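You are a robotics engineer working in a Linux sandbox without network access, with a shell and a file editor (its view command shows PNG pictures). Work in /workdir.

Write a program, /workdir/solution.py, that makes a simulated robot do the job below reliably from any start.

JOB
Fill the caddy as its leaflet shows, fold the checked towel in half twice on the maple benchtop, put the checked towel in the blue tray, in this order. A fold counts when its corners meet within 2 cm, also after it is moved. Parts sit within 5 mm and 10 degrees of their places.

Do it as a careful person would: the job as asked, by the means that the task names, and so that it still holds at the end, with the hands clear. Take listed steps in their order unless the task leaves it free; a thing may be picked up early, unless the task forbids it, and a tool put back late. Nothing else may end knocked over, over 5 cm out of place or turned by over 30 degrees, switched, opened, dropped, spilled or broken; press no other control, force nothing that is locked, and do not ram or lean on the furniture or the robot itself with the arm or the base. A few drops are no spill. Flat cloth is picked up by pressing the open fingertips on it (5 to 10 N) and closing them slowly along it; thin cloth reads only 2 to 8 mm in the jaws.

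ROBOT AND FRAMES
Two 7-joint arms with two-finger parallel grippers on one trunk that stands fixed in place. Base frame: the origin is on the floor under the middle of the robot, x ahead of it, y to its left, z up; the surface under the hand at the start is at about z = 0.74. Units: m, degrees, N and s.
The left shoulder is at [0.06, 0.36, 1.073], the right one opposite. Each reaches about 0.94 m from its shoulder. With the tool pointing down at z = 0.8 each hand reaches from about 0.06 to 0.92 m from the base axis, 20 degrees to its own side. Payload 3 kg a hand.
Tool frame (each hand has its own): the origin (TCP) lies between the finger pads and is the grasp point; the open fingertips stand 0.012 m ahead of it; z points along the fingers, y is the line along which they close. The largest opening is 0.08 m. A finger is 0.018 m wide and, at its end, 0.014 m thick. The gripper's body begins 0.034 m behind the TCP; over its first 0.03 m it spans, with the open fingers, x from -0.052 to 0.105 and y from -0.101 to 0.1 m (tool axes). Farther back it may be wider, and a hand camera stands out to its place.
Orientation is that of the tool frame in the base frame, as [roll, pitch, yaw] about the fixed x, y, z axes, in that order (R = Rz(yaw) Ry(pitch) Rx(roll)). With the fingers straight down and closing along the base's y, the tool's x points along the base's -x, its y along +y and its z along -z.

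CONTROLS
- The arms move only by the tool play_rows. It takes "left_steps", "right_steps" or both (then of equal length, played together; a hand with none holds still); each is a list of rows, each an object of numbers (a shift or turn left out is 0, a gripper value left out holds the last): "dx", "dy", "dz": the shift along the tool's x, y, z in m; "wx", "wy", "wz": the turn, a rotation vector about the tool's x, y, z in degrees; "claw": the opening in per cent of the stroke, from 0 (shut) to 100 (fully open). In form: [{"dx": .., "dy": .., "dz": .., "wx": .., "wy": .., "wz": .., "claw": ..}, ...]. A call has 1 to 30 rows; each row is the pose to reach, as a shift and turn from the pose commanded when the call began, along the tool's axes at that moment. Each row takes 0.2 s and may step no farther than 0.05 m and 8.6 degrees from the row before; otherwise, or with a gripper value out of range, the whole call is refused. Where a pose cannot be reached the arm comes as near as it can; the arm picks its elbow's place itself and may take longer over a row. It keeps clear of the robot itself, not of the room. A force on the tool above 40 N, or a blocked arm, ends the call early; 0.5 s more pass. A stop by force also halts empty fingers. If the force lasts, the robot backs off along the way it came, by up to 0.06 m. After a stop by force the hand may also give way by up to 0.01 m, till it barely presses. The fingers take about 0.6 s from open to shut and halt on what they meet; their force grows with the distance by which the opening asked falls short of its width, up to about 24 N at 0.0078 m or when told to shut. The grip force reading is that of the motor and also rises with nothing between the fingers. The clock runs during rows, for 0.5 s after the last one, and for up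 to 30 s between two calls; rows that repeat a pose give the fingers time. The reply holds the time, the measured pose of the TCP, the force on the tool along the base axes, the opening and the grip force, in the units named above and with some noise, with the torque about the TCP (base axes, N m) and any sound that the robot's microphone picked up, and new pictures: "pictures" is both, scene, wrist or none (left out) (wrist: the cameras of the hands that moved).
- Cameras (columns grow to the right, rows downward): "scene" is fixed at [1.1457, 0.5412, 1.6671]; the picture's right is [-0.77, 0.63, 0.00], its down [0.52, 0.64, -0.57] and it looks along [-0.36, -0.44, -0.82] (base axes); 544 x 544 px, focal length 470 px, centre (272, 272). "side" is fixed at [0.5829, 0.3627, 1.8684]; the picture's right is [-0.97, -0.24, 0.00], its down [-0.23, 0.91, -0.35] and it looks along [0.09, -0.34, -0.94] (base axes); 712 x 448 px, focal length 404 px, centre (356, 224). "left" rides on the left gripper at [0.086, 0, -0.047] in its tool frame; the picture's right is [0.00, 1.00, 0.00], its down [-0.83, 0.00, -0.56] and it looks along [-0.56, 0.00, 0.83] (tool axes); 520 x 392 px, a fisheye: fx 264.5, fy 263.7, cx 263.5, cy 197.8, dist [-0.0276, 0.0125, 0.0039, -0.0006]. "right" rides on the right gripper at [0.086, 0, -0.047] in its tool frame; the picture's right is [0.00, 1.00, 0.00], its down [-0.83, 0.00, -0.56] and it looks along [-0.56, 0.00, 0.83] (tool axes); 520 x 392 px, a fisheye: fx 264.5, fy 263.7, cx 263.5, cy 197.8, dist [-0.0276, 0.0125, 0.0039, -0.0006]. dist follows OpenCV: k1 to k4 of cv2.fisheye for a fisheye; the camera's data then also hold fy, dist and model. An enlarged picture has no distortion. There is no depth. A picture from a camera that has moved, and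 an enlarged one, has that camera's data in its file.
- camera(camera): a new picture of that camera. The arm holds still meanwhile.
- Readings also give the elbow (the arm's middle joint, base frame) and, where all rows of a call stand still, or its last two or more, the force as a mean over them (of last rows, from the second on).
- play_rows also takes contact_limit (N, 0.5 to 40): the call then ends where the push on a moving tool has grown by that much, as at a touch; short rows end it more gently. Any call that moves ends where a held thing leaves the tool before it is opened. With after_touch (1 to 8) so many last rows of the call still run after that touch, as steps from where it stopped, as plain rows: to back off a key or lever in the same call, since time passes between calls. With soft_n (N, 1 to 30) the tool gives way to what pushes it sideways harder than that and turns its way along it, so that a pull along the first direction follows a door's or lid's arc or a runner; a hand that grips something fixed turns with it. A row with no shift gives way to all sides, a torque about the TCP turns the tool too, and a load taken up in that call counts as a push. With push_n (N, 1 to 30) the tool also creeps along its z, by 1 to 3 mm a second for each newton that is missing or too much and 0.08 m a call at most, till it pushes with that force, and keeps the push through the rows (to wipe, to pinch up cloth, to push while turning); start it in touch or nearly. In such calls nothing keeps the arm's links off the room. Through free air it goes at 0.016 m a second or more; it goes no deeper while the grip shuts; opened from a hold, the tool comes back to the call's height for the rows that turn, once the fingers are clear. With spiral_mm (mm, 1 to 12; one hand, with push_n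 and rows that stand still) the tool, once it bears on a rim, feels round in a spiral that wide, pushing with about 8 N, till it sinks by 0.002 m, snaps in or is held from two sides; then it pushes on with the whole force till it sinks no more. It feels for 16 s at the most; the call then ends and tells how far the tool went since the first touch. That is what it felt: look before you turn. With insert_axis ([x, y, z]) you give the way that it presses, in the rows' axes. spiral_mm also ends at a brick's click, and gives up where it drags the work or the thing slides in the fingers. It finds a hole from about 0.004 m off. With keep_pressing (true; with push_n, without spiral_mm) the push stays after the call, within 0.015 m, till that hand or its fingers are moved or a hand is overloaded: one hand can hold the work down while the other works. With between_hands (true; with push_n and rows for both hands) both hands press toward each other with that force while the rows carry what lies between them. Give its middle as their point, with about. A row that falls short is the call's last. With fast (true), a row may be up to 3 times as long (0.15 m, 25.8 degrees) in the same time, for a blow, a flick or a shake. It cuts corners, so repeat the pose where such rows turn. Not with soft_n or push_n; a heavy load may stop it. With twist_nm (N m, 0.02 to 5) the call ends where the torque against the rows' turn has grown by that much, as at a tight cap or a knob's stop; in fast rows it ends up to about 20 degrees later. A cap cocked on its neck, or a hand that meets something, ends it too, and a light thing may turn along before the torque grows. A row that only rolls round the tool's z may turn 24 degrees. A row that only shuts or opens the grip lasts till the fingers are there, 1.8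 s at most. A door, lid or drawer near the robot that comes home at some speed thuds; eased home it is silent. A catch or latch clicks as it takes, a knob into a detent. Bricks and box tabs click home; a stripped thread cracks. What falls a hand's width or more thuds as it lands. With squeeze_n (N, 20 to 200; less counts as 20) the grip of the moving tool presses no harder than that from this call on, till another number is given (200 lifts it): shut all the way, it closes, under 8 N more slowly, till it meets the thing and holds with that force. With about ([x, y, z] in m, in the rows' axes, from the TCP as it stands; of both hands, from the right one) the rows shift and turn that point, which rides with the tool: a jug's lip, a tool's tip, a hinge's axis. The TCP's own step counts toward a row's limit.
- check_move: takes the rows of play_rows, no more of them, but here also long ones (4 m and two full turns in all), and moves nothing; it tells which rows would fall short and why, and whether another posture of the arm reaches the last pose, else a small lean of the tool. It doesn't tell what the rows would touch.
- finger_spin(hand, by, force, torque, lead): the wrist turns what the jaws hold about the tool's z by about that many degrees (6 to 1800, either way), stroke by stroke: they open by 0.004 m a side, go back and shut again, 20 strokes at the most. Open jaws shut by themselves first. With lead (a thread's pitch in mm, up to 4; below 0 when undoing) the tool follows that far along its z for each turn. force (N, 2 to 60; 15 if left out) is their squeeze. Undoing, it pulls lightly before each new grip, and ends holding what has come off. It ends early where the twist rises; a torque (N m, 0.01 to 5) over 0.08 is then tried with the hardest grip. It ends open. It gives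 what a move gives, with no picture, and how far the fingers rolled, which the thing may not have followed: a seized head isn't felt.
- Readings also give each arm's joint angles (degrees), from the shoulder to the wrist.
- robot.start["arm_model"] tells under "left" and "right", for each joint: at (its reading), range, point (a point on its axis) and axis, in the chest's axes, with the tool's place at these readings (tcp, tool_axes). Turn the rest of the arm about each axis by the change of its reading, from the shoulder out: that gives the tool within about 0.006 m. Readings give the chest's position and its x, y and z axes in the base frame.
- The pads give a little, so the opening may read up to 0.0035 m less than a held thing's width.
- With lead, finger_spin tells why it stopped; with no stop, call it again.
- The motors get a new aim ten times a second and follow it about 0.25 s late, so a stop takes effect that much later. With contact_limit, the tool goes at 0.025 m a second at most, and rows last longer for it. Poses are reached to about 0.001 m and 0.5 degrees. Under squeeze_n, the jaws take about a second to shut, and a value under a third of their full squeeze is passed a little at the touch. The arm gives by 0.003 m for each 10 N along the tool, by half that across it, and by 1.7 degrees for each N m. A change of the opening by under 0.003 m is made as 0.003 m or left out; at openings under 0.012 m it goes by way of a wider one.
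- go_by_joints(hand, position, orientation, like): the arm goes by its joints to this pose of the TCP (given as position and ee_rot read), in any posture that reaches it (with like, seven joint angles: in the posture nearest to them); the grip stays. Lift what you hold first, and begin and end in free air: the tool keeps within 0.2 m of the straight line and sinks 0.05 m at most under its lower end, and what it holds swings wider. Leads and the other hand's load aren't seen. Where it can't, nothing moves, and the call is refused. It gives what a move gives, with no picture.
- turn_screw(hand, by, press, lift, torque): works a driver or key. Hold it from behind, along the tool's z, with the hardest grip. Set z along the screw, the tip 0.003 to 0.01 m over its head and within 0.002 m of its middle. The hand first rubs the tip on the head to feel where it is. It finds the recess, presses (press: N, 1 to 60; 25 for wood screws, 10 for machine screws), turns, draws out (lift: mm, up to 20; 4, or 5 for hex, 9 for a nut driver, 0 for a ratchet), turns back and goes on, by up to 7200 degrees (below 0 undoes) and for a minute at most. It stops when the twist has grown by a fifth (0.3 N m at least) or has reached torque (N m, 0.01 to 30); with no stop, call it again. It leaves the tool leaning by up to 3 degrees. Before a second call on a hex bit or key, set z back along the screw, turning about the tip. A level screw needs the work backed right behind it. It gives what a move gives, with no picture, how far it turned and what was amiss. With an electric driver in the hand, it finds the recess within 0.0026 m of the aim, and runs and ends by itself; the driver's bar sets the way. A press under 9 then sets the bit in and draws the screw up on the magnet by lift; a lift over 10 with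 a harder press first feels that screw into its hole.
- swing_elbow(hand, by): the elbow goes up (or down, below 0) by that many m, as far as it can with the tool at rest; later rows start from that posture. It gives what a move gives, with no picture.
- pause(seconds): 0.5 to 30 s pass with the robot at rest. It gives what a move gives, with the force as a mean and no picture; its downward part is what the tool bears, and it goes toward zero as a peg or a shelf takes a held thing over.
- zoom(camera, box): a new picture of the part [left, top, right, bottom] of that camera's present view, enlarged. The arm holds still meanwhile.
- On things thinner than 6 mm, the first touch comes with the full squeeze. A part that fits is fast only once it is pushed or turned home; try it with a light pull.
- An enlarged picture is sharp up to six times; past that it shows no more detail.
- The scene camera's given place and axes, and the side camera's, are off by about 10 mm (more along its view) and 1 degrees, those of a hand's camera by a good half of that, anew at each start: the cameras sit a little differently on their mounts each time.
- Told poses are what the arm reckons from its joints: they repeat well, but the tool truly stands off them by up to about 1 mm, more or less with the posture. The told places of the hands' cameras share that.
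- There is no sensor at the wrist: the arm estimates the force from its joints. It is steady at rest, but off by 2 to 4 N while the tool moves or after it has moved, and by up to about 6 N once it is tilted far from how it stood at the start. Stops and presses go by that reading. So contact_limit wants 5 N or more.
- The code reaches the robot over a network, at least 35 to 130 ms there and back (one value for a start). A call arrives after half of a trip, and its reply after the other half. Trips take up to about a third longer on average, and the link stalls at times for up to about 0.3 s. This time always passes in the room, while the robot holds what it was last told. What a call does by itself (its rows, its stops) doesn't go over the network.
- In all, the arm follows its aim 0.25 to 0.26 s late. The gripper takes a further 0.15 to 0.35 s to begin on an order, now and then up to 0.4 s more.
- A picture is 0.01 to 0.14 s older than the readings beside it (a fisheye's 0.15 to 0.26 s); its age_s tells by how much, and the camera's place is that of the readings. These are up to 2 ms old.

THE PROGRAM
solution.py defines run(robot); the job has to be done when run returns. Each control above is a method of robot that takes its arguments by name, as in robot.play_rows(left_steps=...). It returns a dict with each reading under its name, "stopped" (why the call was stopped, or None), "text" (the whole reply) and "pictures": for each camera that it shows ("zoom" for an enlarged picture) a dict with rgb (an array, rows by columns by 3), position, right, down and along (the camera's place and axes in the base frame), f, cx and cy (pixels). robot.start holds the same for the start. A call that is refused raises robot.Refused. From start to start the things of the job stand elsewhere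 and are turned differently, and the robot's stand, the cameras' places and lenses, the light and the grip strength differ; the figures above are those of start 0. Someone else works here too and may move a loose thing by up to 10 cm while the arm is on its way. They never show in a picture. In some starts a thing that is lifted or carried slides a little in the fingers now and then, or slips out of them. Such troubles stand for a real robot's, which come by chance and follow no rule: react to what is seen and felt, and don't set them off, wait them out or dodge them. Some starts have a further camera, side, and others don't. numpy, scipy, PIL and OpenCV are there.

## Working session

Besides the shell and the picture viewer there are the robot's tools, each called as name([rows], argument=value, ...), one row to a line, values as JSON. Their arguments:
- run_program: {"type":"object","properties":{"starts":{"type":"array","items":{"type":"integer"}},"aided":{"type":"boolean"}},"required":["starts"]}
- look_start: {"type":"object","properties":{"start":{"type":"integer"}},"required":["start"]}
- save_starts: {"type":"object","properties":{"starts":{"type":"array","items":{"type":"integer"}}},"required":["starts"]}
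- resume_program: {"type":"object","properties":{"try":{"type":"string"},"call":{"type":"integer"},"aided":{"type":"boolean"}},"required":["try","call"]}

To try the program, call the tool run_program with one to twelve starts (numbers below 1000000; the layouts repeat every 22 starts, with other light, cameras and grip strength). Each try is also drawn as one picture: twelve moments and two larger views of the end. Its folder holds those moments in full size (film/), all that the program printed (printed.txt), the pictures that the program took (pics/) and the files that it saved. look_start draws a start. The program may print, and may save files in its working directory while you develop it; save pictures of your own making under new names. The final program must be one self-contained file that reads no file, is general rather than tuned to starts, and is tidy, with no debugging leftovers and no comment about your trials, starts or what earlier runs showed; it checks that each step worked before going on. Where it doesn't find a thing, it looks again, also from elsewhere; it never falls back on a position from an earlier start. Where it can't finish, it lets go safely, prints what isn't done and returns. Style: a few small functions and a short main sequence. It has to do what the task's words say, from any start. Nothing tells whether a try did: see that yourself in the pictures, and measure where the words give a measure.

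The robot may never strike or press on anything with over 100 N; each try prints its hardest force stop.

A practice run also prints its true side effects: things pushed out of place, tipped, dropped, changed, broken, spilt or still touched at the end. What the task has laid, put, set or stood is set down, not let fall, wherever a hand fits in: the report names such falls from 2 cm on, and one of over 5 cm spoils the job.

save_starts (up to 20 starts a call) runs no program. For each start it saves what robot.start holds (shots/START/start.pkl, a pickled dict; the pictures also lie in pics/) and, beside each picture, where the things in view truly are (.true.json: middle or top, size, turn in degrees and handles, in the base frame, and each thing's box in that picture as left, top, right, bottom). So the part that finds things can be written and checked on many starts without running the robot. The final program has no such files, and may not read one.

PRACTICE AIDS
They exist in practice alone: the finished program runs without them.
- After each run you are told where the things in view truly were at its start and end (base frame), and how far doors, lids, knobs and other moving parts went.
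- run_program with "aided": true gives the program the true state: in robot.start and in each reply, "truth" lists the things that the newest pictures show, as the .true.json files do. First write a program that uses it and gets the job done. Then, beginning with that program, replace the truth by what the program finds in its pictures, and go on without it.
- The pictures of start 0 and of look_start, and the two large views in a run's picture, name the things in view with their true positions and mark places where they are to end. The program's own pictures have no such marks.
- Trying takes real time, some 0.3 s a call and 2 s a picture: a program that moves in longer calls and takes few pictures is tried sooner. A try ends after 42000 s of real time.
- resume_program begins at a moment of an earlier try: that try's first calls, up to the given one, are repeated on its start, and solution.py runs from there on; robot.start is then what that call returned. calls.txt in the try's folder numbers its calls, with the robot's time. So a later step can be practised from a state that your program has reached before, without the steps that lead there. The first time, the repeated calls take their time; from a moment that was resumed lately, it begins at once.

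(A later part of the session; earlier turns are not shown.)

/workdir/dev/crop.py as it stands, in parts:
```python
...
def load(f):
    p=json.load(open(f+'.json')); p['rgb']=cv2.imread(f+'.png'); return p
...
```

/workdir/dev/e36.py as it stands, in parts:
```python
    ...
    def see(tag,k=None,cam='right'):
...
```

run_program(starts=[7,10,11,12,13,15,17,19], aided=true)

```text
start 7: the program ran to its end; ended at 198 s after 119 calls; force stops 0; side effects: none; picture: runs/042_start7/film.png
truly, at the start (base frame, m): seasoning caddy middle [0.837, -0.329, 0.753], turned -87.0 degrees; wholegrain mustard pot middle [0.716, -0.293, 0.778], turned -95.0 degrees; cayenne tin middle [0.696, -0.191, 0.779], turned -79.0 degrees; cornstarch shaker middle [0.683, -0.403, 0.783], turned -62.0 degrees; small salt shaker middle [0.812, -0.12, 0.774], turned -103.0 degrees; tablespoon scoop middle [0.609, -0.322, 0.75], turned -99.0 degrees; teaspoon scoop middle [0.662, -0.043, 0.748], turned -107.0 degrees; checked towel middle [0.767, 0.066, 0.745], its own corners [[0.588, 0.21, 0.744], [0.809, 0.107, 0.763], [0.916, -0.11, 0.741], [0.9, 0.207, 0.741]], 65% lying open; maple benchtop top [0.93, 0.0, 0.74], turned -90.0 degrees; linen tray top [0.757, 0.422, 0.744], turned -62.0 degrees
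truly, at the end (base frame, m): seasoning caddy middle [0.837, -0.329, 0.753], turned -87.0 degrees; wholegrain mustard pot middle [0.861, -0.238, 0.784], turned -97.0 degrees; cayenne tin middle [0.866, -0.301, 0.785], turned -87.0 degrees; cornstarch shaker middle [0.869, -0.364, 0.789], turned -67.0 degrees; small salt shaker middle [0.872, -0.428, 0.78], turned -107.0 degrees; tablespoon scoop middle [0.794, -0.268, 0.756], turned -87.0 degrees; teaspoon scoop middle [0.801, -0.394, 0.754], turned -86.0 degrees; checked towel middle [0.767, 0.066, 0.745], its own corners [[0.588, 0.21, 0.744], [0.809, 0.107, 0.763], [0.916, -0.11, 0.741], [0.9, 0.207, 0.741]], 65% lying open; maple benchtop top [0.93, 0.0, 0.74], turned -90.0 degrees; linen tray top [0.757, 0.422, 0.744], turned -62.0 degrees; blue tray middle [0.757, 0.422, 0.75], turned -62.0 degrees
  MOVED close 142.4 tablespoo [ 0.609 -0.322] [ 0.65  -0.373  0.75  -0.107  0.   ]
     seat tbsp 5 [ 0. -1.] 0.746 0 0.012 -0.001
206

start 10: the program ran to its end; ended at 184 s after 115 calls; force stops 0; side effects: none; picture: runs/042_start10/film.png
truly, at the start (base frame, m): seasoning caddy middle [0.854, -0.351, 0.753], turned -99.0 degrees; wholegrain mustard pot middle [0.697, -0.291, 0.778], turned -103.0 degrees; cayenne tin middle [0.721, -0.172, 0.779], turned -51.0 degrees; cornstarch shaker middle [0.711, -0.374, 0.783], turned -102.0 degrees; small salt shaker middle [0.793, -0.12, 0.774], turned -110.0 degrees; tablespoon scoop middle [0.61, -0.28, 0.75], turned -79.0 degrees; teaspoon scoop middle [0.629, -0.079, 0.748], turned -57.0 degrees; checked towel middle [0.767, 0.066, 0.745], its own corners [[0.588, 0.21, 0.744], [0.809, 0.107, 0.763], [0.916, -0.11, 0.741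], [0.9, 0.207, 0.741]], 65% lying open; maple benchtop top [0.93, 0.0, 0.74], turned -90.0 degrees; linen tray top [0.713, 0.406, 0.744], turned -87.0 degrees; blue tray middle [0.713, 0.406, 0.75], turned -87.0 degrees
truly, at the end (base frame, m): seasoning caddy middle [0.854, -0.351, 0.753], turned -99.0 degrees; wholegrain mustard pot middle [0.896, -0.265, 0.784], turned -76.0 degrees; cayenne tin middle [0.888, -0.329, 0.785], turned -99.0 degrees; cornstarch shaker middle [0.878, -0.391, 0.789], turned -99.0 degrees; small salt shaker middle [0.868, -0.455, 0.78], turned -109.0 degrees; tablespoon scoop middle [0.825, -0.281, 0.756], turned -98.0 degrees; teaspoon scoop middle [0.806, -0.406, 0.754], turned -99.0 degrees; checked towel middle [0.767, 0.066, 0.745], its own corners [[0.588, 0.21, 0.744], [0.809, 0.107, 0.763], [0.916, -0.11, 0.741], [0.9, 0.207, 0.741]], 65% lying open; maple benchtop top [0.93, 0.0, 0.74], turned -90.0 degrees; linen tray top [0.713, 0.406, 0.744], turned -87.0 degrees; blue tray middle [0.713, 0.406, 0.75], turned -87.0 degrees
     seat mustard 17 [-2.  2.] 0.746 0 0.012 0.012
     seat tbsp 5 [1. 1.] 0.746 0 0.012 -0.001
201

start 11: the program ran to its end; ended at 189 s after 115 calls; force stops 0; side effects: none; picture: runs/042_start11/film.png
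truly, at the start (base frame, m): seasoning caddy middle [0.851, -0.29, 0.753], turned -82.0 degrees; wholegrain mustard pot middle [0.716, -0.292, 0.778], turned -85.0 degrees; cayenne tin middle [0.715, -0.135, 0.779], turned -92.0 degrees; cornstarch shaker middle [0.725, -0.39, 0.783], turned -87.0 degrees; small salt shaker middle [0.693, -0.226, 0.774], turned -78.0 degrees; tablespoon scoop middle [0.636, -0.346, 0.75], turned -68.0 degrees; teaspoon scoop middle [0.647, -0.14, 0.748], turned -118.0 degrees; checked towel middle [0.767, 0.066, 0.745], its own corners [[0.588, 0.21, 0.744], [0.809, 0.107, 0.763], [0.916, -0.11, 0.741], [0.9, 0.207, 0.741]], 65% lying open; maple benchtop top [0.93, 0.0, 0.74], turned -90.0 degrees; linen tray top [0.792, 0.397, 0.744], turned -76.0 degrees; blue tray middle [0.792, 0.397, 0.75], turned -76.0 degrees
truly, at the end (base frame, m): seasoning caddy middle [0.851, -0.29, 0.753], turned -82.0 degrees; wholegrain mustard pot middle [0.868, -0.197, 0.784], turned -82.0 degrees; cayenne tin middle [0.878, -0.26, 0.785], turned -82.0 degrees; cornstarch shaker middle [0.886, -0.322, 0.789], turned -92.0 degrees; small salt shaker middle [0.894, -0.385, 0.78], turned -73.0 degrees; tablespoon scoop middle [0.804, -0.232, 0.756], turned -82.0 degrees; teaspoon scoop middle [0.821, -0.358, 0.754], turned -82.0 degrees; checked towel middle [0.767, 0.066, 0.745], its own corners [[0.588, 0.21, 0.744], [0.809, 0.107, 0.763], [0.916, -0.11, 0.741], [0.9, 0.207, 0.741]], 65% lying open; maple benchtop top [0.93, 0.0, 0.74], turned -90.0 degrees; linen tray top [0.792, 0.397, 0.744], turned -76.0 degrees; blue tray middle [0.792, 0.397, 0.75], turned -76.0 degrees
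205

start 12: the program ran to its end; ended at 189 s after 114 calls; force stops 0; side effects: none; picture: runs/042_start12/film.png
truly, at the start (base frame, m): seasoning caddy middle [0.841, -0.286, 0.753], turned -84.0 degrees; wholegrain mustard pot middle [0.705, -0.287, 0.778], turned -95.0 degrees; cayenne tin middle [0.663, -0.083, 0.779], turned -65.0 degrees; cornstarch shaker middle [0.688, -0.367, 0.783], turned -100.0 degrees; small salt shaker middle [0.695, -0.195, 0.774], turned -77.0 degrees; tablespoon scoop middle [0.575, -0.206, 0.75], turned -91.0 degrees; teaspoon scoop middle [0.591, -0.087, 0.748], turned -116.0 degrees; checked towel middle [0.767, 0.066, 0.745], its own corners [[0.588, 0.21, 0.744], [0.809, 0.107, 0.763], [0.916, -0.11, 0.741], [0.9, 0.207, 0.741]], 65% lying open; maple benchtop top [0.93, 0.0, 0.74], turned -90.0 degrees; linen tray top [0.806, 0.405, 0.744], turned -85.0 degrees; blue tray middle [0.806, 0.405, 0.75], turned -85.0 degrees
truly, at the end (base frame, m): seasoning caddy middle [0.841, -0.286, 0.753], turned -84.0 degrees; wholegrain mustard pot middle [0.861, -0.194, 0.784], turned -114.0 degrees; cayenne tin middle [0.868, -0.257, 0.785], turned -84.0 degrees; cornstarch shaker middle [0.875, -0.32, 0.789], turned -104.0 degrees; small salt shaker middle [0.882, -0.384, 0.78], turned -74.0 degrees; tablespoon scoop middle [0.796, -0.226, 0.756], turned -84.0 degrees; teaspoon scoop middle [0.808, -0.352, 0.754], turned -85.0 degrees; checked towel middle [0.767, 0.066, 0.745], its own corners [[0.588, 0.21, 0.744], [0.809, 0.107, 0.763], [0.916, -0.11, 0.741], [0.9, 0.207, 0.741]], 65% lying open; maple benchtop top [0.93, 0.0, 0.74], turned -90.0 degrees; linen tray top [0.806, 0.405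, 0.744], turned -85.0 degrees; blue tray middle [0.806, 0.405, 0.75], turned -85.0 degrees
     seat tsp 4 [0. 1.] 0.746 0 0.012 -0.002
204

start 13: the program ran to its end; ended at 194 s after 115 calls; force stops 0; side effects: none; picture: runs/042_start13/film.png
truly, at the start (base frame, m): seasoning caddy middle [0.856, -0.33, 0.753], turned -80.0 degrees; wholegrain mustard pot middle [0.705, -0.271, 0.778], turned -86.0 degrees; cayenne tin middle [0.734, -0.077, 0.779], turned -49.0 degrees; cornstarch shaker middle [0.714, -0.38, 0.783], turned -105.0 degrees; small salt shaker middle [0.778, -0.148, 0.774], turned -81.0 degrees; tablespoon scoop middle [0.579, -0.263, 0.75], turned -90.0 degrees; teaspoon scoop middle [0.623, -0.088, 0.748], turned -61.0 degrees; checked towel middle [0.767, 0.066, 0.745], its own corners [[0.588, 0.21, 0.744], [0.809, 0.107, 0.763], [0.916, -0.11, 0.741], [0.9, 0.207, 0.741]], 65% lying open; maple benchtop top [0.93, 0.0, 0.74], turned -90.0 degrees; linen tray top [0.725, 0.405, 0.744], turned -101.0 degrees; blue tray middle [0.725, 0.405, 0.75], turned -101.0 degrees
truly, at the end (base frame, m): seasoning caddy middle [0.856, -0.33, 0.753], turned -80.0 degrees; wholegrain mustard pot middle [0.87, -0.235, 0.784], turned -91.0 degrees; cayenne tin middle [0.881, -0.299, 0.785], turned -80.0 degrees; cornstarch shaker middle [0.893, -0.36, 0.789], turned -110.0 degrees; small salt shaker middle [0.903, -0.424, 0.78], turned -60.0 degrees; tablespoon scoop middle [0.807, -0.274, 0.756], turned -80.0 degrees; teaspoon scoop middle [0.829, -0.398, 0.754], turned -80.0 degrees; checked towel middle [0.767, 0.066, 0.745], its own corners [[0.588, 0.21, 0.744], [0.809, 0.107, 0.763], [0.916, -0.11, 0.741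], [0.9, 0.207, 0.741]], 65% lying open; maple benchtop top [0.93, 0.0, 0.74], turned -90.0 degrees; linen tray top [0.725, 0.405, 0.744], turned -101.0 degrees; blue tray middle [0.725, 0.405, 0.75], turned -101.0 degrees
     seat tbsp 3 [1. 0.] 0.746 0 0.012 -0.001
     seat tsp 4 [1. 1.] 0.746 0 0.012 -0.002
208

start 15: the program ran to its end; ended at 188 s after 114 calls; force stops 0; side effects: none; picture: runs/042_start15/film.png
truly, at the start (base frame, m): seasoning caddy middle [0.836, -0.264, 0.753], turned -86.0 degrees; wholegrain mustard pot middle [0.709, -0.299, 0.778], turned -79.0 degrees; cayenne tin middle [0.7, -0.066, 0.779], turned -85.0 degrees; cornstarch shaker middle [0.793, -0.467, 0.783], turned -64.0 degrees; small salt shaker middle [0.681, -0.205, 0.774], turned -93.0 degrees; tablespoon scoop middle [0.623, -0.301, 0.75], turned -79.0 degrees; teaspoon scoop middle [0.586, -0.069, 0.748], turned -112.0 degrees; checked towel middle [0.767, 0.066, 0.745], its own corners [[0.588, 0.21, 0.744], [0.809, 0.107, 0.763], [0.916, -0.11, 0.741], [0.9, 0.207, 0.741]], 65% lying open; maple benchtop top [0.93, 0.0, 0.74], turned -90.0 degrees; linen tray top [0.839, 0.357, 0.744], turned -95.0 degrees; blue tray middle [0.839, 0.357, 0.75], turned -95.0 degrees
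truly, at the end (base frame, m): seasoning caddy middle [0.836, -0.264, 0.753], turned -86.0 degrees; wholegrain mustard pot middle [0.859, -0.172, 0.784], turned -75.0 degrees; cayenne tin middle [0.863, -0.237, 0.785], turned -86.0 degrees; cornstarch shaker middle [0.868, -0.297, 0.789], turned -66.0 degrees; small salt shaker middle [0.873, -0.362, 0.78], turned -86.0 degrees; tablespoon scoop middle [0.793, -0.203, 0.756], turned -86.0 degrees; teaspoon scoop middle [0.802, -0.329, 0.754], turned -85.0 degrees; checked towel middle [0.767, 0.066, 0.745], its own corners [[0.588, 0.21, 0.744], [0.809, 0.107, 0.763], [0.916, -0.11, 0.741], [0.9, 0.207, 0.741]], 65% lying open; maple benchtop top [0.93, 0.0, 0.74], turned -90.0 degrees; linen tray top [0.839, 0.357, 0.744], turned -95.0 degrees; blue tray middle [0.839, 0.357, 0.75], turned -95.0 degrees
     seat tbsp 3 [1. 0.] 0.746 0 0.012 -0.001
201

start 17: the program ran to its end; ended at 194 s after 114 calls; force stops 0; side effects: none; picture: runs/042_start17/film.png
truly, at the start (base frame, m): seasoning caddy middle [0.849, -0.325, 0.753], turned -85.0 degrees; wholegrain mustard pot middle [0.707, -0.275, 0.778], turned -101.0 degrees; cayenne tin middle [0.68, -0.091, 0.779], turned -66.0 degrees; cornstarch shaker middle [0.707, -0.419, 0.783], turned -72.0 degrees; small salt shaker middle [0.735, -0.193, 0.774], turned -88.0 degrees; tablespoon scoop middle [0.6, -0.321, 0.75], turned -55.0 degrees; teaspoon scoop middle [0.601, -0.141, 0.748], turned -76.0 degrees; checked towel middle [0.767, 0.066, 0.745], its own corners [[0.588, 0.21, 0.744], [0.809, 0.107, 0.763], [0.916, -0.11, 0.741], [0.9, 0.207, 0.741]], 65% lying open; maple benchtop top [0.93, 0.0, 0.74], turned -90.0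 degrees; linen tray top [0.843, 0.443, 0.744], turned -116.0 degrees
truly, at the end (base frame, m): seasoning caddy middle [0.849, -0.325, 0.753], turned -85.0 degrees; wholegrain mustard pot middle [0.871, -0.233, 0.784], turned -105.0 degrees; cayenne tin middle [0.876, -0.297, 0.785], turned -85.0 degrees; cornstarch shaker middle [0.882, -0.36, 0.789], turned -75.0 degrees; small salt shaker middle [0.887, -0.424, 0.78], turned -85.0 degrees; tablespoon scoop middle [0.806, -0.265, 0.756], turned -85.0 degrees; teaspoon scoop middle [0.815, -0.39, 0.754], turned -85.0 degrees; checked towel middle [0.767, 0.066, 0.745], its own corners [[0.588, 0.21, 0.744], [0.809, 0.107, 0.763], [0.916, -0.11, 0.741], [0.9, 0.207, 0.741]], 65% lying open; maple benchtop top [0.93, 0.0, 0.74], turned -90.0 degrees; linen tray top [0.843, 0.443, 0.744], turned -116.0 degrees; blue tray middle [0.843, 0.443, 0.75], turned -116.0 degrees
217

start 19: the program ran to its end; ended at 191 s after 122 calls; force stops 0; side effects: none; picture: runs/042_start19/film.png
truly, at the start (base frame, m): seasoning caddy middle [0.85, -0.266, 0.753], turned -93.0 degrees; wholegrain mustard pot middle [0.712, -0.295, 0.778], turned -80.0 degrees; cayenne tin middle [0.715, -0.047, 0.779], turned -79.0 degrees; cornstarch shaker middle [0.774, -0.456, 0.783], turned -119.0 degrees; small salt shaker middle [0.722, -0.211, 0.774], turned -109.0 degrees; tablespoon scoop middle [0.595, -0.321, 0.75], turned -104.0 degrees; teaspoon scoop middle [0.583, -0.145, 0.748], turned -92.0 degrees; checked towel middle [0.767, 0.066, 0.745], its own corners [[0.588, 0.21, 0.744], [0.809, 0.107, 0.763], [0.916, -0.11, 0.741], [0.9, 0.207, 0.741]], 65% lying open; maple benchtop top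 [0.93, 0.0, 0.74], turned -90.0 degrees; linen tray top [0.731, 0.391, 0.744], turned -117.0 degrees; blue tray middle [0.731, 0.391, 0.75], turned -117.0 degrees
truly, at the end (base frame, m): seasoning caddy middle [0.848, -0.265, 0.753], turned -93.0 degrees; wholegrain mustard pot middle [0.882, -0.177, 0.784], turned -73.0 degrees; cayenne tin middle [0.88, -0.24, 0.785], turned -92.0 degrees; cornstarch shaker middle [0.708, -0.443, 0.764], turned -102.0 degrees; small salt shaker middle [0.874, -0.366, 0.78], turned -106.0 degrees; tablespoon scoop middle [0.812, -0.199, 0.756], turned -93.0 degrees; teaspoon scoop middle [0.806, -0.325, 0.754], turned -93.0 degrees; checked towel middle [0.767, 0.066, 0.745], its own corners [[0.588, 0.21, 0.744], [0.809, 0.107, 0.763], [0.916, -0.11, 0.741], [0.9, 0.207, 0.741]], 65% lying open; maple benchtop top [0.93, 0.0, 0.74], turned -90.0 degrees; linen tray top [0.731, 0.391, 0.744], turned -117.0 degrees; blue tray middle [0.731, 0.391, 0.75], turned -117.0 degrees
   stopped: stopped in row 5 (right hand): the held thing left the tool; the commanded 
  LOST mustard [  0   0 -21 -90   0] 56.1 0.069 [ 0.712 -0.295  0.868] [0.714, -0.292, 0.778] 0
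   stopped: stopped in row 7 (right hand): the held thing left the tool; the commanded 
  LOST starch [   0    0  -26 -170    0] 112.9 0.091 [ 0.774 -0.456  0.9  ] [0.708, -0.443, 0.764] 90
     seat salt 17 [-1. -0.] 0.746 0 0.012 0.012
210
```

```bash
cd /workdir
cat > dev/see.py <<'EOF'
import cv2
import numpy as np
from scipy.optimize import least_squares
from scipy.spatial.transform import Rotation

BENCH = 0.74
SIDE = {"left": 1, "right": -1}


def turn(angle):
    c, s = np.cos(np.radians(angle)), np.sin(np.radians(angle))
    return np.array([[c, -s], [s, c]])


def ring(radius, z, x=0, y=0):
    angles = np.radians(np.arange(0, 360, 10))
    return np.c_[x + radius * np.cos(angles), y + radius * np.sin(angles), np.full(36, z)] / 1000


def rectangle(length, width, z, x=0, y=0, corner=0):
    angles = np.radians(np.arange(5, 360, 10))
    around = np.c_[np.cos(angles), np.sin(angles)]
    xy = np.sign(around) * [length / 2 - corner, width / 2 - corner] + corner * around + [x, y]
    return np.c_[xy, np.full(36, z)] / 1000


def placed(points, spot):
    """A spot is x, y, height above the bench, heading and tilt."""
    return Rotation.from_euler("ZY", spot[3:], degrees=True).apply(points) + spot[:3] + [0, 0, BENCH]


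def along(loop, gap=0.003):
    """Evenly spaced points on a closed line, and their neighbours a little further on."""
    loop = np.vstack([loop, loop[0]])
    run = np.r_[0, np.cumsum(np.linalg.norm(np.diff(loop, axis=0), axis=1))]
    at = np.arange(gap / 2, run[-1], gap)
    return np.stack([np.transpose([np.interp(at + d, run, c) for c in loop.T]) for d in (0, 0.0005)], 1)


class View:
    """A picture of a hand camera, in log colours."""

    def __init__(self, picture, mount):
        self.picture, self.mount = picture, mount
        self.axes = np.array([picture[k] for k in ("right", "down", "along")])
        self.colours = cv2.GaussianBlur(np.log(picture["rgb"].astype(np.float32) + 10), (0, 0), 0.8)

    def local(self, points):
        told = (points - self.picture["position"]) @ self.axes.T
        return (told - self.mount[:3]) @ Rotation.from_rotvec(self.mount[3:]).as_matrix()

    def pixels(self, points):
        p, local = self.picture, self.local(points)
        across = np.linalg.norm(local[..., :2], axis=-1, keepdims=True) + 1e-9
        angle = np.minimum(np.arctan2(across, local[..., 2:]), 1.5)
        radius = angle * np.polyval(np.r_[p["dist"][::-1], 1], angle ** 2)
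        return local[..., :2] / across * radius * [p["f"], p["fy"]] + [p["cx"], p["cy"]]

    def sample(self, pixels):
        return cv2.remap(self.colours, pixels.astype(np.float32), None, cv2.INTER_LINEAR, borderValue=[np.nan] * 3)

    def chart(self, grid, z):
        """The colours on a level plane: brightness, redness and blueness against the bench's wood."""
        red, green, blue = np.moveaxis(self.sample(self.pixels(np.insert(grid, 2, BENCH + z, -1))), -1, 0)
        return np.stack([green, red - green, blue - green], -1)
EOF
cat > dev/t1.py <<'EOF'
import sys,glob,pickle; sys.path.insert(0,'dev')
from see import *
NAMES={'mustard':'wholegrain mustard pot','tin':'cayenne tin','starch':'cornstarch shaker','salt':'small salt shaker','tbsp':'tablespoon scoop','tsp':'teaspoon scoop','caddy':'seasoning caddy','tray':'blue tray'}
RUNS=sorted(glob.glob('runs/04[12]_*/data.pkl'))
def data(f): return pickle.load(open(f,'rb'))
def true(d,k):
    t=d['truth'][NAMES[k]]; return np.r_[t['centre'][:2],t['foot_top_z'][0]-0.74,t['yaw'],0]
def grid(x0,x1,y0,y1,res): return np.stack(np.meshgrid(np.arange(x0,x1,res),np.arange(y0,y1,res),indexing='ij'),-1)
def crop(v,spot,z,r,n=200):
    g=grid(-r,r-1e-9,-r,r-1e-9,2*r/n)[::-1,::-1]@turn(spot[3]+90).T+spot[:2]
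    uv=v.pixels(np.insert(g,2,0.74+z,-1)).astype('f4')
    return cv2.remap(np.ascontiguousarray(v.picture['rgb'][...,::-1]),uv,None,cv2.INTER_CUBIC)
if __name__=='__main__':
    rows=[]
    for f in RUNS[1:10:2]:
        D=data(f); row=[]
        for k,z,r,i in(('tray',.02,.17,1),('caddy',.026,.15,6),('mustard',.076,.05,6),('tin',.078,.05,8),('starch',.086,.05,6),('salt',.068,.05,8),('tbsp',.02,.06,7),('tsp',.016,.06,7)):
            row.append(crop(View(D[i]['view'],np.zeros(6)),true(D[10],k) if k!='tray' else true(D[1],k),z,r))
        rows.append(np.hstack(row))
    cv2.imwrite('view/m.png',np.vstack(rows))
EOF
python dev/t1.py
```

```text
(no output)
```

View /workdir/view/m.png

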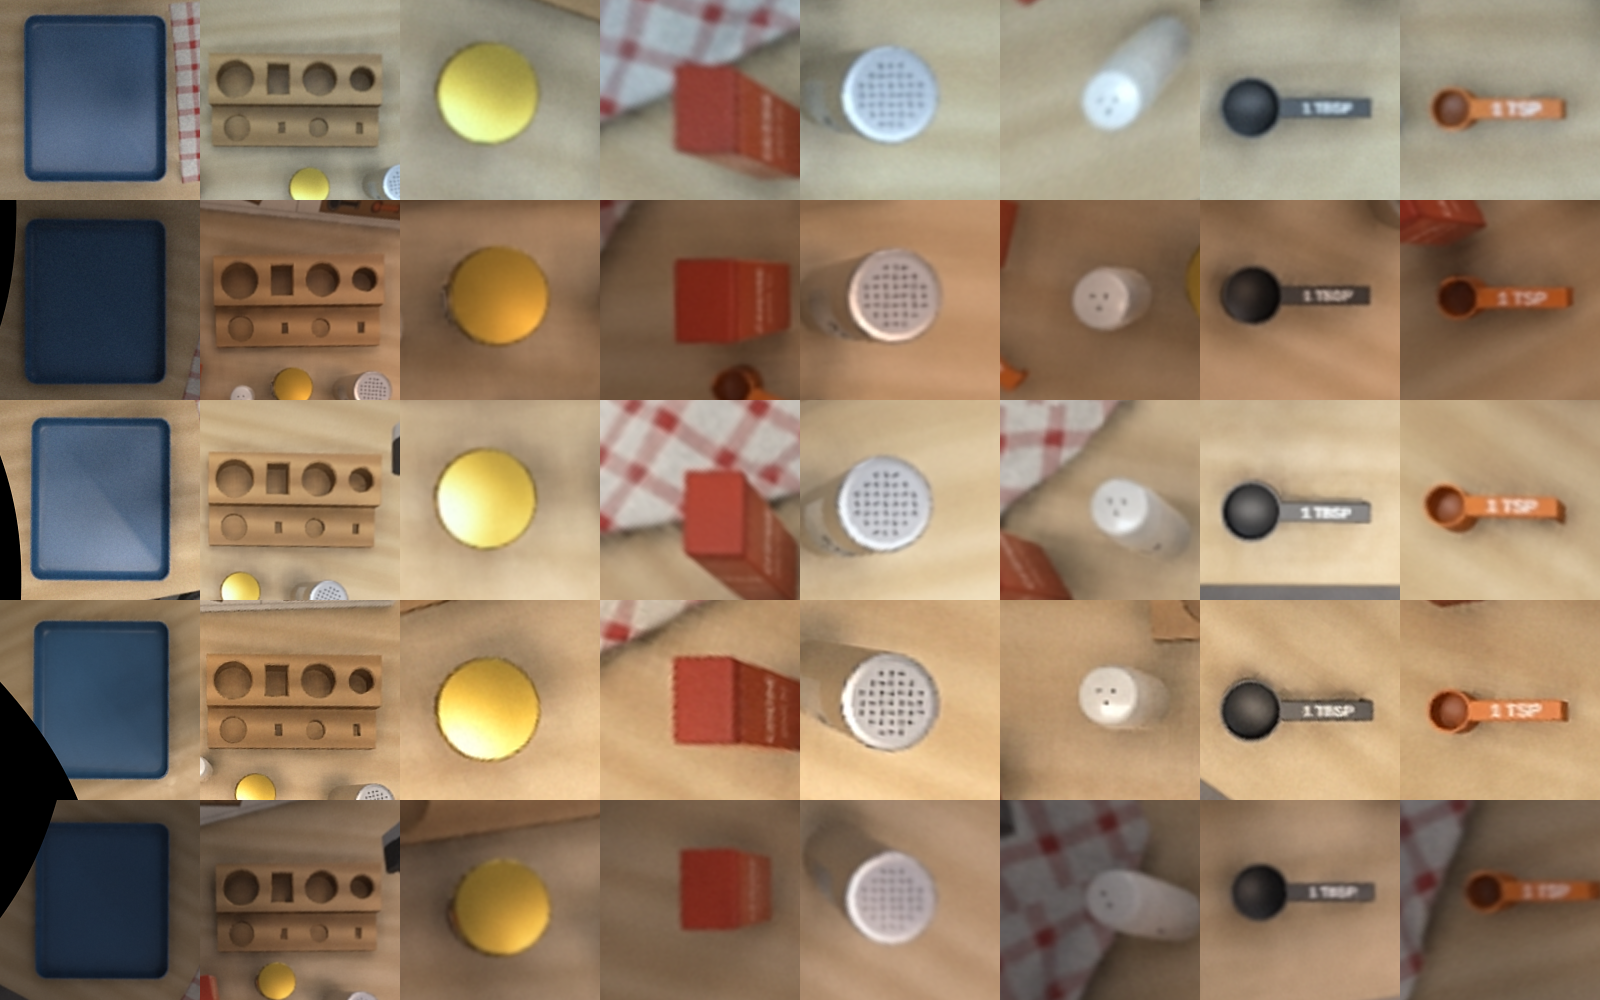

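```bash
cd /workdir && python - <<'EOF'
s=open('dev/see.py').read()
i=s.index('class View:')
s=s[:i]+'''def field(x0, x1, y0, y1, cell):
    return np.stack(np.meshgrid(np.arange(x0, x1, cell), np.arange(y0, y1, cell), indexing="ij"), -1)


class View:
    """A picture of a hand camera. Its colours are brightness, redness and blueness against the bench's wood."""

    def __init__(self, picture, mount):
        self.picture, self.mount = picture, mount
        self.axes = np.array([picture[k] for k in ("right", "down", "along")])
        self.logs = cv2.GaussianBlur(np.log(picture["rgb"].astype(np.float32) + 10), (0, 0), 0.8)
        self.wood = 0
        bench = self.chart(field(0.55, 1.02, -0.68, 0.68, 0.006), 0).reshape(-1, 3)
        bench = bench[bench[:, 1] > bench[:, 2] + 0.12]
        self.wood = np.median(bench, 0)
        for reach in (0.15, 0.1, 0.06):
            self.wood = np.median(bench[np.linalg.norm((bench - self.wood)[:, 1:], axis=1) < reach], 0)

    def local(self, points):
        told = (points - self.picture["position"]) @ self.axes.T
        return (told - self.mount[:3]) @ Rotation.from_rotvec(self.mount[3:]).as_matrix()

    def pixels(self, points):
        p, local = self.picture, self.local(points)
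        across = np.linalg.norm(local[..., :2], axis=-1, keepdims=True) + 1e-9
        angle = np.minimum(np.arctan2(across, local[..., 2:]), 1.5)
        radius = angle * np.polyval(np.r_[p["dist"][::-1], 1], angle ** 2)
        return local[..., :2] / across * radius * [p["f"], p["fy"]] + [p["cx"], p["cy"]]

    def sample(self, pixels):
        logs = cv2.remap(self.logs, pixels.astype(np.float32), None, cv2.INTER_LINEAR, borderValue=[np.nan] * 3)
        logs[np.hypot(*np.moveaxis(pixels - [self.picture["cx"], self.picture["cy"]], -1, 0)) > self.picture["f"]] = np.nan
        return logs

    def chart(self, grid, z):
        """The colours that lie on a level plane, z above the bench."""
        red, green, blue = np.moveaxis(self.sample(self.pixels(np.insert(grid, 2, BENCH + z, -1))), -1, 0)
        return np.stack([green, red - green, blue - green], -1) - self.wood


def clues(chart, colour):
    """Where the chart has edges, by their doubled angle, and where it has the colour."""
    dx, dy = np.gradient(chart + chart[..., :1] * [0, 1, 1], axis=(0, 1))
    edge = ((dx + 1j * dy) ** 2).sum(-1)
    edge /= np.abs(edge) + 0.01
    low, high = np.transpose(colour)
    likeness = np.exp(-(((chart - np.clip(chart, low, high)) / [0.2, 0.08, 0.08]) ** 2).sum(-1))
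    return cv2.GaussianBlur(np.nan_to_num(np.dstack([edge.real, edge.imag, likeness])).astype(np.float32), (0, 0), 0.8)


def stencil(loop, heading, cell):
    points = along(loop, cell)[..., :2] @ turn(heading).T / cell
    half = int(np.abs(points).max()) + 2
    kernel = np.zeros((2 * half + 1, 2 * half + 1, 3), np.float32)
    cells = np.round(points[:, 0] + half).astype(np.int32)
    normal = -((points[:, 1] - points[:, 0]) @ [1, 1j] * cell / 0.0005) ** 2
    kernel[..., 2] = cv2.fillPoly(kernel[..., 2].copy(), [cells[:, ::-1].copy()], 1)
    kernel[..., 2] *= 0.7 * len(cells) / kernel[..., 2].sum()
    np.add.at(kernel[..., :2], tuple(cells.T), np.c_[normal.real, normal.imag])
    return kernel


def search(shape, views, area, height=0.0):
    """The spot in the area where the shape's level lines and colour show best."""
    cell = 0.003 if np.ptp(shape.lines[0][:, 0]) > 0.1 else 0.002
    grid = field(*area, cell)
    levels = {z: sum(clues(view.chart(grid, z + height), shape.colour) for view in views) for z in {loop[0, 2] for loop in shape.lines}}
    best = -np.inf
    for heading in np.arange(0, shape.symmetry, 4 if cell > 0.002 else 8):
        score = 0
        for loop in shape.lines:
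            kernel = stencil(loop, heading, cell)
            score = score + sum(cv2.filter2D(levels[loop[0, 2]][..., c], -1, kernel[..., c], borderType=cv2.BORDER_CONSTANT) for c in range(3))
        if score.max() > best:
            best, spot = score.max(), np.r_[grid.reshape(-1, 2)[score.argmax()], height, heading, 0]
    return spot


def edges(shape, spot, view, reach):
    """Points of the shape's lines and outline, their normals in the picture and the edges seen nearest to them."""
    loops = list(shape.lines)
    for solid in shape.solids:
        local = view.local(placed(solid, spot))
        loops.append(solid[cv2.convexHull((local[:, :2] / local[:, 2:]).astype(np.float32), returnPoints=False)[:, 0]])
    points = np.vstack([along(loop) for loop in loops])
    here, ahead = view.pixels(placed(points[:, 0], spot)), view.pixels(placed(points[:, 1], spot))
    normals = (ahead - here) @ turn(90)
    normals /= np.linalg.norm(normals, axis=1, keepdims=True) + 1e-9
    scale = view.picture["f"] / np.linalg.norm(placed(np.zeros(3), spot) - view.picture["position"])
    shifts = np.arange(-1, 1.001, 1 / 12) * (reach * scale + 1)
    across = here[:, None] + shifts[:, None] * normals[:, None]
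    contrast = np.nan_to_num(np.linalg.norm(view.sample(across + normals[:, None]) - view.sample(across - normals[:, None]), axis=-1))
    peaks = (contrast[:, 1:-1] > contrast[:, :-2]) & (contrast[:, 1:-1] >= contrast[:, 2:]) & (contrast[:, 1:-1] > 0.09)
    merit = peaks * np.sqrt(contrast[:, 1:-1]) * (1.3 - (shifts[1:-1] / shifts[-1]) ** 2)
    found = peaks.any(1)
    seen = across[np.arange(len(across)), merit.argmax(1) + 1]
    return points[found, 0], normals[found] / scale, seen[found], np.isfinite(view.sample(here[None])[0, :, 0]).sum()


def misses(match, spot, view):
    points, normals, seen, _ = match
    return ((view.pixels(placed(points, spot)) - seen) * normals).sum(1)


def fit(shape, spot, views, free_height=False):
    """The spot refined on the edges in the views, and the share of the shape's edges that are seen there."""
    units = np.array([1, 1, free_height, 1000 * (shape.symmetry > 1), 0])
    for reach in (0.005, 0.003, 0.002, 0.0015):
        matches = [edges(shape, spot, view, reach) for view in views]
        result = least_squares(lambda step: np.concatenate([0.3 * step] + [misses(m, spot + step * units, v) for m, v in zip(matches, views)]),
                               np.zeros(5), loss="cauchy", f_scale=reach / 3, gtol=1e-12)
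        spot = spot + result.x * units
    return spot, (np.abs(result.fun[5:]) < 0.0012).sum() / max(sum(m[3] for m in matches), 1)


def calibrate(shape, spots, views):
    """Corrects the views' shared camera mount until they agree on one spot for the shape."""
    mount, units = views[0].mount, np.array([1, 1, 0, 1000, 0])
    spot = np.median(spots, 0)
    for reach in (0.002, 0.002, 0.0015):
        matches = [edges(shape, s, view, reach) for s, view in zip(spots, views)]

        def errors(values):
            mount[:] = values[:6]
            return np.concatenate([0.1 * values] + [misses(m, spot + values[6:] * units, v) for m, v in zip(matches, views)])

        result = least_squares(errors, np.r_[mount, np.zeros(5)], loss="soft_l1", f_scale=0.0005, gtol=1e-12)
        mount[:], spot = result.x[:6], spot + result.x[6:] * units
        spots = [spot] * len(views)
    return spot


Shape = namedtuple("Shape", "lines solids colour symmetry")


def scoop(length, bowl, height, colour):
    middle = (bowl - length) / 2
    rim, handle = ring(bowl / 2, height, middle), rectangle(length - bowl, 12, height, bowl / 2)
    return Shape([rim, handle], [np.vstack([rim, ring(bowl / 2, 0, middle)])], colour, 360)


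def pot(profile, colour):
    rings = [ring(*step) for step in profile]
    return Shape(rings[-1:], [np.vstack(rings)], colour, 1)


ANY = (-9, 9)
SHAPES = {
    "caddy": Shape([rectangle(260, 76, 26, 0, 30), rectangle(260, 60, 12, 0, -38), ring(29.5, 26, -89.6, 30), rectangle(36, 49.5, 26, -25.5, 30),
                    ring(27.2, 26, 36.6, 30), ring(20.3, 26, 100.5, 30), ring(20.2, 12, -90.3, -40), ring(15.5, 12, 36.3, -40),
                    rectangle(11, 18.5, 12, -21.1, -40), rectangle(11, 18.5, 12, 100.2, -40)], [], (ANY, (0.05, 0.3), (-0.4, -0.1)), 360),
    "tray": Shape([rectangle(275, 235, 20, corner=20)], [], (ANY, (-2, -0.35), (0.5, 2)), 180),
    "mustard": pot([(27, 0), (27, 56), (26.3, 75)], (ANY, (-0.2, 0.2), (-2, -0.4))),
    "tin": Shape([rectangle(30, 43, 78)], [np.vstack([rectangle(30, 43, 78), rectangle(30, 43, 0)])], (ANY, (0.5, 2), (-0.1, 0.4)), 180),
    "starch": pot([(24.5, 0), (24.5, 85)], ((-0.3, 1), (-0.3, -0.1), (0.25, 0.5))),
    "salt": pot([(17, 0), (17, 40), (14.5, 64)], ((-0.3, 1), (-0.3, -0.1), (0.2, 0.5))),
    "tbsp": scoop(90, 37, 20, ((-3, -0.3), (-0.3, -0.1), (0.2, 0.5))),
    "tsp": scoop(79, 26, 16, (ANY, (0.3, 1), (-0.8, -0.15))),
}
'''
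s=s.replace("import cv2\n","from collections import namedtuple\n\nimport cv2\n",1)
open('dev/see.py','w').write(s)
EOF
cat > dev/t2.py <<'EOF'
import sys,time; sys.path.insert(0,'dev')
from t1 import *
np.set_printoptions(precision=1,suppress=True,linewidth=200)
AREA=(0.5,1.03,-0.62,0.12)
def err(s,t,sym):
    e=s-t; return np.r_[e[:2]*1000,(e[3]+sym/2)%sym-sym/2 if sym>1 else 0]
COL={k:[] for k in SHAPES}; M={}
for f in RUNS:
    D=data(f); t0=time.time(); out=[]
    m=np.zeros(6); V=[View(d['view'],m) for d in D[6:10]]; S=SHAPES['caddy']
    fs=[fit(S,search(S,[v],AREA),[v]) for v in V]
    c=calibrate(S,[s for s,q in fs],V); t1=time.time()-t0
    ml=np.zeros(6); L=[View(d['view'],ml) for d in D[0:3]]; S=SHAPES['tray']
    fl=[fit(S,search(S,[v],(0.5,1.05,0.1,0.7)),[v]) for v in L]
    ct=calibrate(S,[s for s,q in fl],L); tt=true(D[1],'tray'); tt[3]+=90
    M[f]=(m,ml)
    print(f[5:16],np.array([q*100 for s,q in fs+fl]).round(),m*1000,ml*1000,'tray',err(ct,tt,180),round(t1),round(time.time()-t0))
    for k in list(SHAPES)[2:]+['caddy']:
        S=SHAPES[k]; s,q=fit(S,search(S,V,AREA) if k!='caddy' else c,V); out.append(f"{k[:4]}{err(s,true(D[10],k),S.symmetry)}{q:.2f}")
        for v in V:
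            g=(placed(S.lines[0]*[0.6,0.6,1] if k not in('tbsp','tsp') else S.lines[1]*[0.9,0.8,1],s))[None,:,:2]; COL[k].append(np.nanmedian(v.chart(g,S.lines[0][0,2])[0],0))
    print('    ',' '.join(out))
    s,q=fit(SHAPES['caddy'],c,[View(D[4]['view'],ml)]); s2,q2=fit(SHAPES['tin'],true(D[10],'tin'),[View(D[4]['view'],ml)]); print('     left: caddy',err(s,c,360),'tin',err(s2,true(D[10],'tin'),180))
pickle.dump(M,open('dev/mounts.pkl','wb'))
np.set_printoptions(precision=2)
for k in COL:
    if COL[k]: print(k,np.nanpercentile(COL[k],[3,50,97],axis=0).T.tolist().__repr__()[:0],*np.nanpercentile(COL[k],[3,50,97],axis=0).T)
EOF
python dev/t2.py 2>&1 | grep -v -i warn
```

```text
  edge /= np.abs(edge) + 0.01
  g=(placed(S.lines[0]*[0.6,0.6,1] if k not in('tbsp','tsp') else S.lines[1]*[0.9,0.8,1],s))[None,:,:2]; COL[k].append(np.nanmedian(v.chart(g,S.lines[0][0,2])[0],0))
041_start3/ [49. 46. 48. 35. 67. 34. 50.] [  1.    3.  -14.   13.8  -1.4   9. ] [ -8.2  10.5   0.3   6.2  38.3 -42.4] tray [-4.5  4.8  3. ] 22 23
     must[ 0.1 -0.9  0. ]0.66 tin[ 0.  -0.6  2.7]0.65 star[-0.4 -0.6  0. ]0.61 salt[ 0.  -0.1  0. ]0.85 tbsp[ 0.5 -0.7 -3.2]0.51 tsp[ 0.7  0.8 -2.7]0.56 cadd[ 0.8 -0.9  0.2]0.71
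     left: caddy [-0.4 -1.1  0.3] tin [-0.4  5.7  3.6]
041_start4/ [71. 69. 69. 61. 49. 52. 53.] [-4.8  5.3  2.4  1.3  7.8 -2. ] [ -7.    6.1   7.2   3.5  18.1 -30.8] tray [0.8 1.2 1.9] 22 23
     must[1.1 1.1 0. ]0.62 tin[-1.5  1.2 -1. ]0.56 star[ 0.9 -0.2  0. ]0.57 salt[  66.4 -295.9    0. ]0.17 tbsp[ 0.1  1.9 -2.6]0.51 tsp[-1.7 -2.2 -0.7]0.60 cadd[ 0.5  1.  -0. ]0.69
     left: caddy [ 0.9  2.  -0. ] tin [0.4 4.4 3.8]
042_start10 [48. 49. 57. 50. 93. 99. 96.] [ 3.2  3.7 10.   1.9 -3.6 -1.1] [-1.4  3.   0.1 -1.7  7.7  1.5] tray [ 0.3 -0.1 -0.6] 22 23
     must[-0.   0.4  0. ]0.60 tin[-0.6 -0.8 -1.3]0.77 star[ 0.5 -0.6  0. ]0.57 salt[ 0.6 -0.   0. ]0.88 tbsp[-0.1 -1.2 -2.1]0.55 tsp[-0.3 -2.2 -1.2]0.53 cadd[-0.3 -0.8  0.4]0.72
     left: caddy [ 1.2 -2.7 -0.1] tin [ 0.3 -2.4 -0. ]
042_start11 [53. 59. 47. 38. 75. 53. 57.] [ 0.1  2.3 -6.9  4.2 -5.2  4. ] [  4.   -0.8   5.1 -11.3   3.9  23.8] tray [ 2.4  0.2 -1.3] 23 23
     must[0.5 0.6 0. ]0.61 tin[ 0.4  0.3 -0.4]0.69 star[ 0.4 -1.   0. ]0.62 salt[0.  0.6 0. ]0.95 tbsp[-0.6  1.8 -1. ]0.56 tsp[ 1.7  1.4 -1.1]0.53 cadd[1.3 0.2 0.3]0.63
     left: caddy [-0.2 -4.3 -0.9] tin [ 1.6 -0.8 -1. ]
042_start12 [46. 58. 49. 45. 58. 52. 50.] [-0.1  0.1 -8.8  2.8  0.4  1.4] [  3.8   4.8  -3.4  -7.2 -22.   19.6] tray [-8.5  3.3 -0.9] 23 23
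     must[-0.8 -0.2  0. ]0.70 tin[-1.9  0.   1.4]0.66 star[-0.4 -1.2  0. ]0.53 salt[-0.9  0.   0. ]0.86 tbsp[-1.  -0.3  1.7]0.61 tsp[-1.4 -0.5  2.5]0.47 cadd[-0.4  0.2 -0.2]0.69
     left: caddy [0.9 2.4 2.8] tin [-2.   0.9 -1. ]
042_start13 [ 74.  67.  66.  68. 100.  98. 100.] [  1.1   6.2   0.5  -5.2  -7.8 -10.7] [-0.8 -0.8 -1.   6.4  1.8  7.1] tray [ 1.1  1.1 -0.7] 21 22
     must[-0.5 -0.9  0. ]0.68 tin[1.  0.6 2. ]0.67 star[ 0.2 -1.8  0. ]0.56 salt[0.4 0.4 0. ]0.72 tbsp[-0.7  0.6 -3.6]0.51 tsp[-0.8 -1.1 -1.7]0.58 cadd[-0.1 -0.1 -0.2]0.73
     left: caddy [ 1.8 -3.1 -0.3] tin [ 2.6 -0.8  0.8]
042_start15 [73. 69. 71. 64. 85. 48. 58.] [  0.8   0.5  -1.4  -4.4   0.8 -13.1] [-3.1  0.7 -3.3  4.1 18.7 -5.2] tray [0.7 0.9 0.4] 21 22
     must[ 0.1 -0.4  0. ]0.62 tin[ 0.  -0.2 -0.3]0.64 star[-0.2 -1.9  0. ]0.77 salt[-0.4  0.   0. ]0.87 tbsp[-0.1  0.6 -2.1]0.51 tsp[  35.8 -235.9   35.1]0.56 cadd[ 0.6 -0.   0.5]0.69
     left: caddy [2.9 1.2 0.4] tin [-0.5  2.8  0.5]
042_start17 [69. 65. 61. 63. 30. 58. 58.] [ 0.7  1.1  6.2 -9.3  3.5  8.6] [ -4.9   0.5  -8.8  -0.9  15.2 -14. ] tray [-0.7  3.4  0.8] 21 22
     must[-0.3  1.   0. ]0.70 tin[-0.2  1.8 -0.3]0.77 star[-1.  -0.4  0. ]0.78 salt[0.2 1.1 0. ]0.84 tbsp[-0.3  1.4 -2.6]0.58 tsp[-0.5  1.  -0.8]0.65 cadd[-0.1  1.1 -0.6]0.73
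     left: caddy [5.5 1.4 1.2] tin [0.8 0.3 0.3]
042_start19 [61. 57. 59. 57. 49. 21. 48.] [ 5.2 -0.4  6.4 -3.2  4.9 -0. ] [ 7.8  4.6 -9.9 -3.1  7.9  5. ] tray [-0.1  0.3 -0.3] 21 22
     must[-0.3  1.1  0. ]0.62 tin[ 0.6 -0.1 -0.1]0.58 star[-0.6 -0.9  0. ]0.68 salt[0.6 0.3 0. ]0.83 tbsp[ 1.   0.7 -2.7]0.49 tsp[-0.8 -1.  -1.4]0.56 cadd[-0.3  0.2 -0.6]0.70
     left: caddy [ 1.6 -2.4  0. ] tin [1.4 1.6 0.2]
042_start7/ [48. 37. 42. 27. 59. 62. 55.] [  2.7   6.7 -13.8   9.9   3.4  14.9] [ -7.4  -3.7  -4.3 -16.9  33.1 -92.3] tray [-7.   3.2  5.3] 21 22
     must[-0.   0.3  0. ]0.59 tin[ 1.4 -0.7  0.8]0.66 star[-0.6 -0.2  0. ]0.50 salt[ 2.1 -0.7  0. ]0.65 tbsp[ 1.2  0.7 -2.9]0.51 tsp[ 1.7 -1.9  3.2]0.44 cadd[-0.5 -1.7 -0.2]0.61
     left: caddy [0.8 1.4 0.8] tin [5.  4.7 8.5]
caddy  [-0.3  -0.14  0.04] [0.07 0.09 0.1 ] [-0.1  -0.09 -0.05]
mustard  [-0.19  0.16  0.46] [-0.14  0.03  0.07] [-0.6  -0.55 -0.27]
tin  [-0.99 -0.81 -0.67] [0.61 0.71 0.8 ] [-0.13 -0.03  0.04]
starch  [0.01 0.19 0.61] [-0.14 -0.13 -0.11] [0.2  0.23 0.25]
salt  [0.07 0.24 0.48] [-0.14 -0.13 -0.12] [0.19 0.21 0.23]
tbsp  [-0.8  -0.52 -0.29] [-0.1  -0.08 -0.05] [0.12 0.15 0.18]
tsp  [-0.59 -0.31 -0.11] [-0.08  0.32  0.39] [-0.41 -0.24  0.14]
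```

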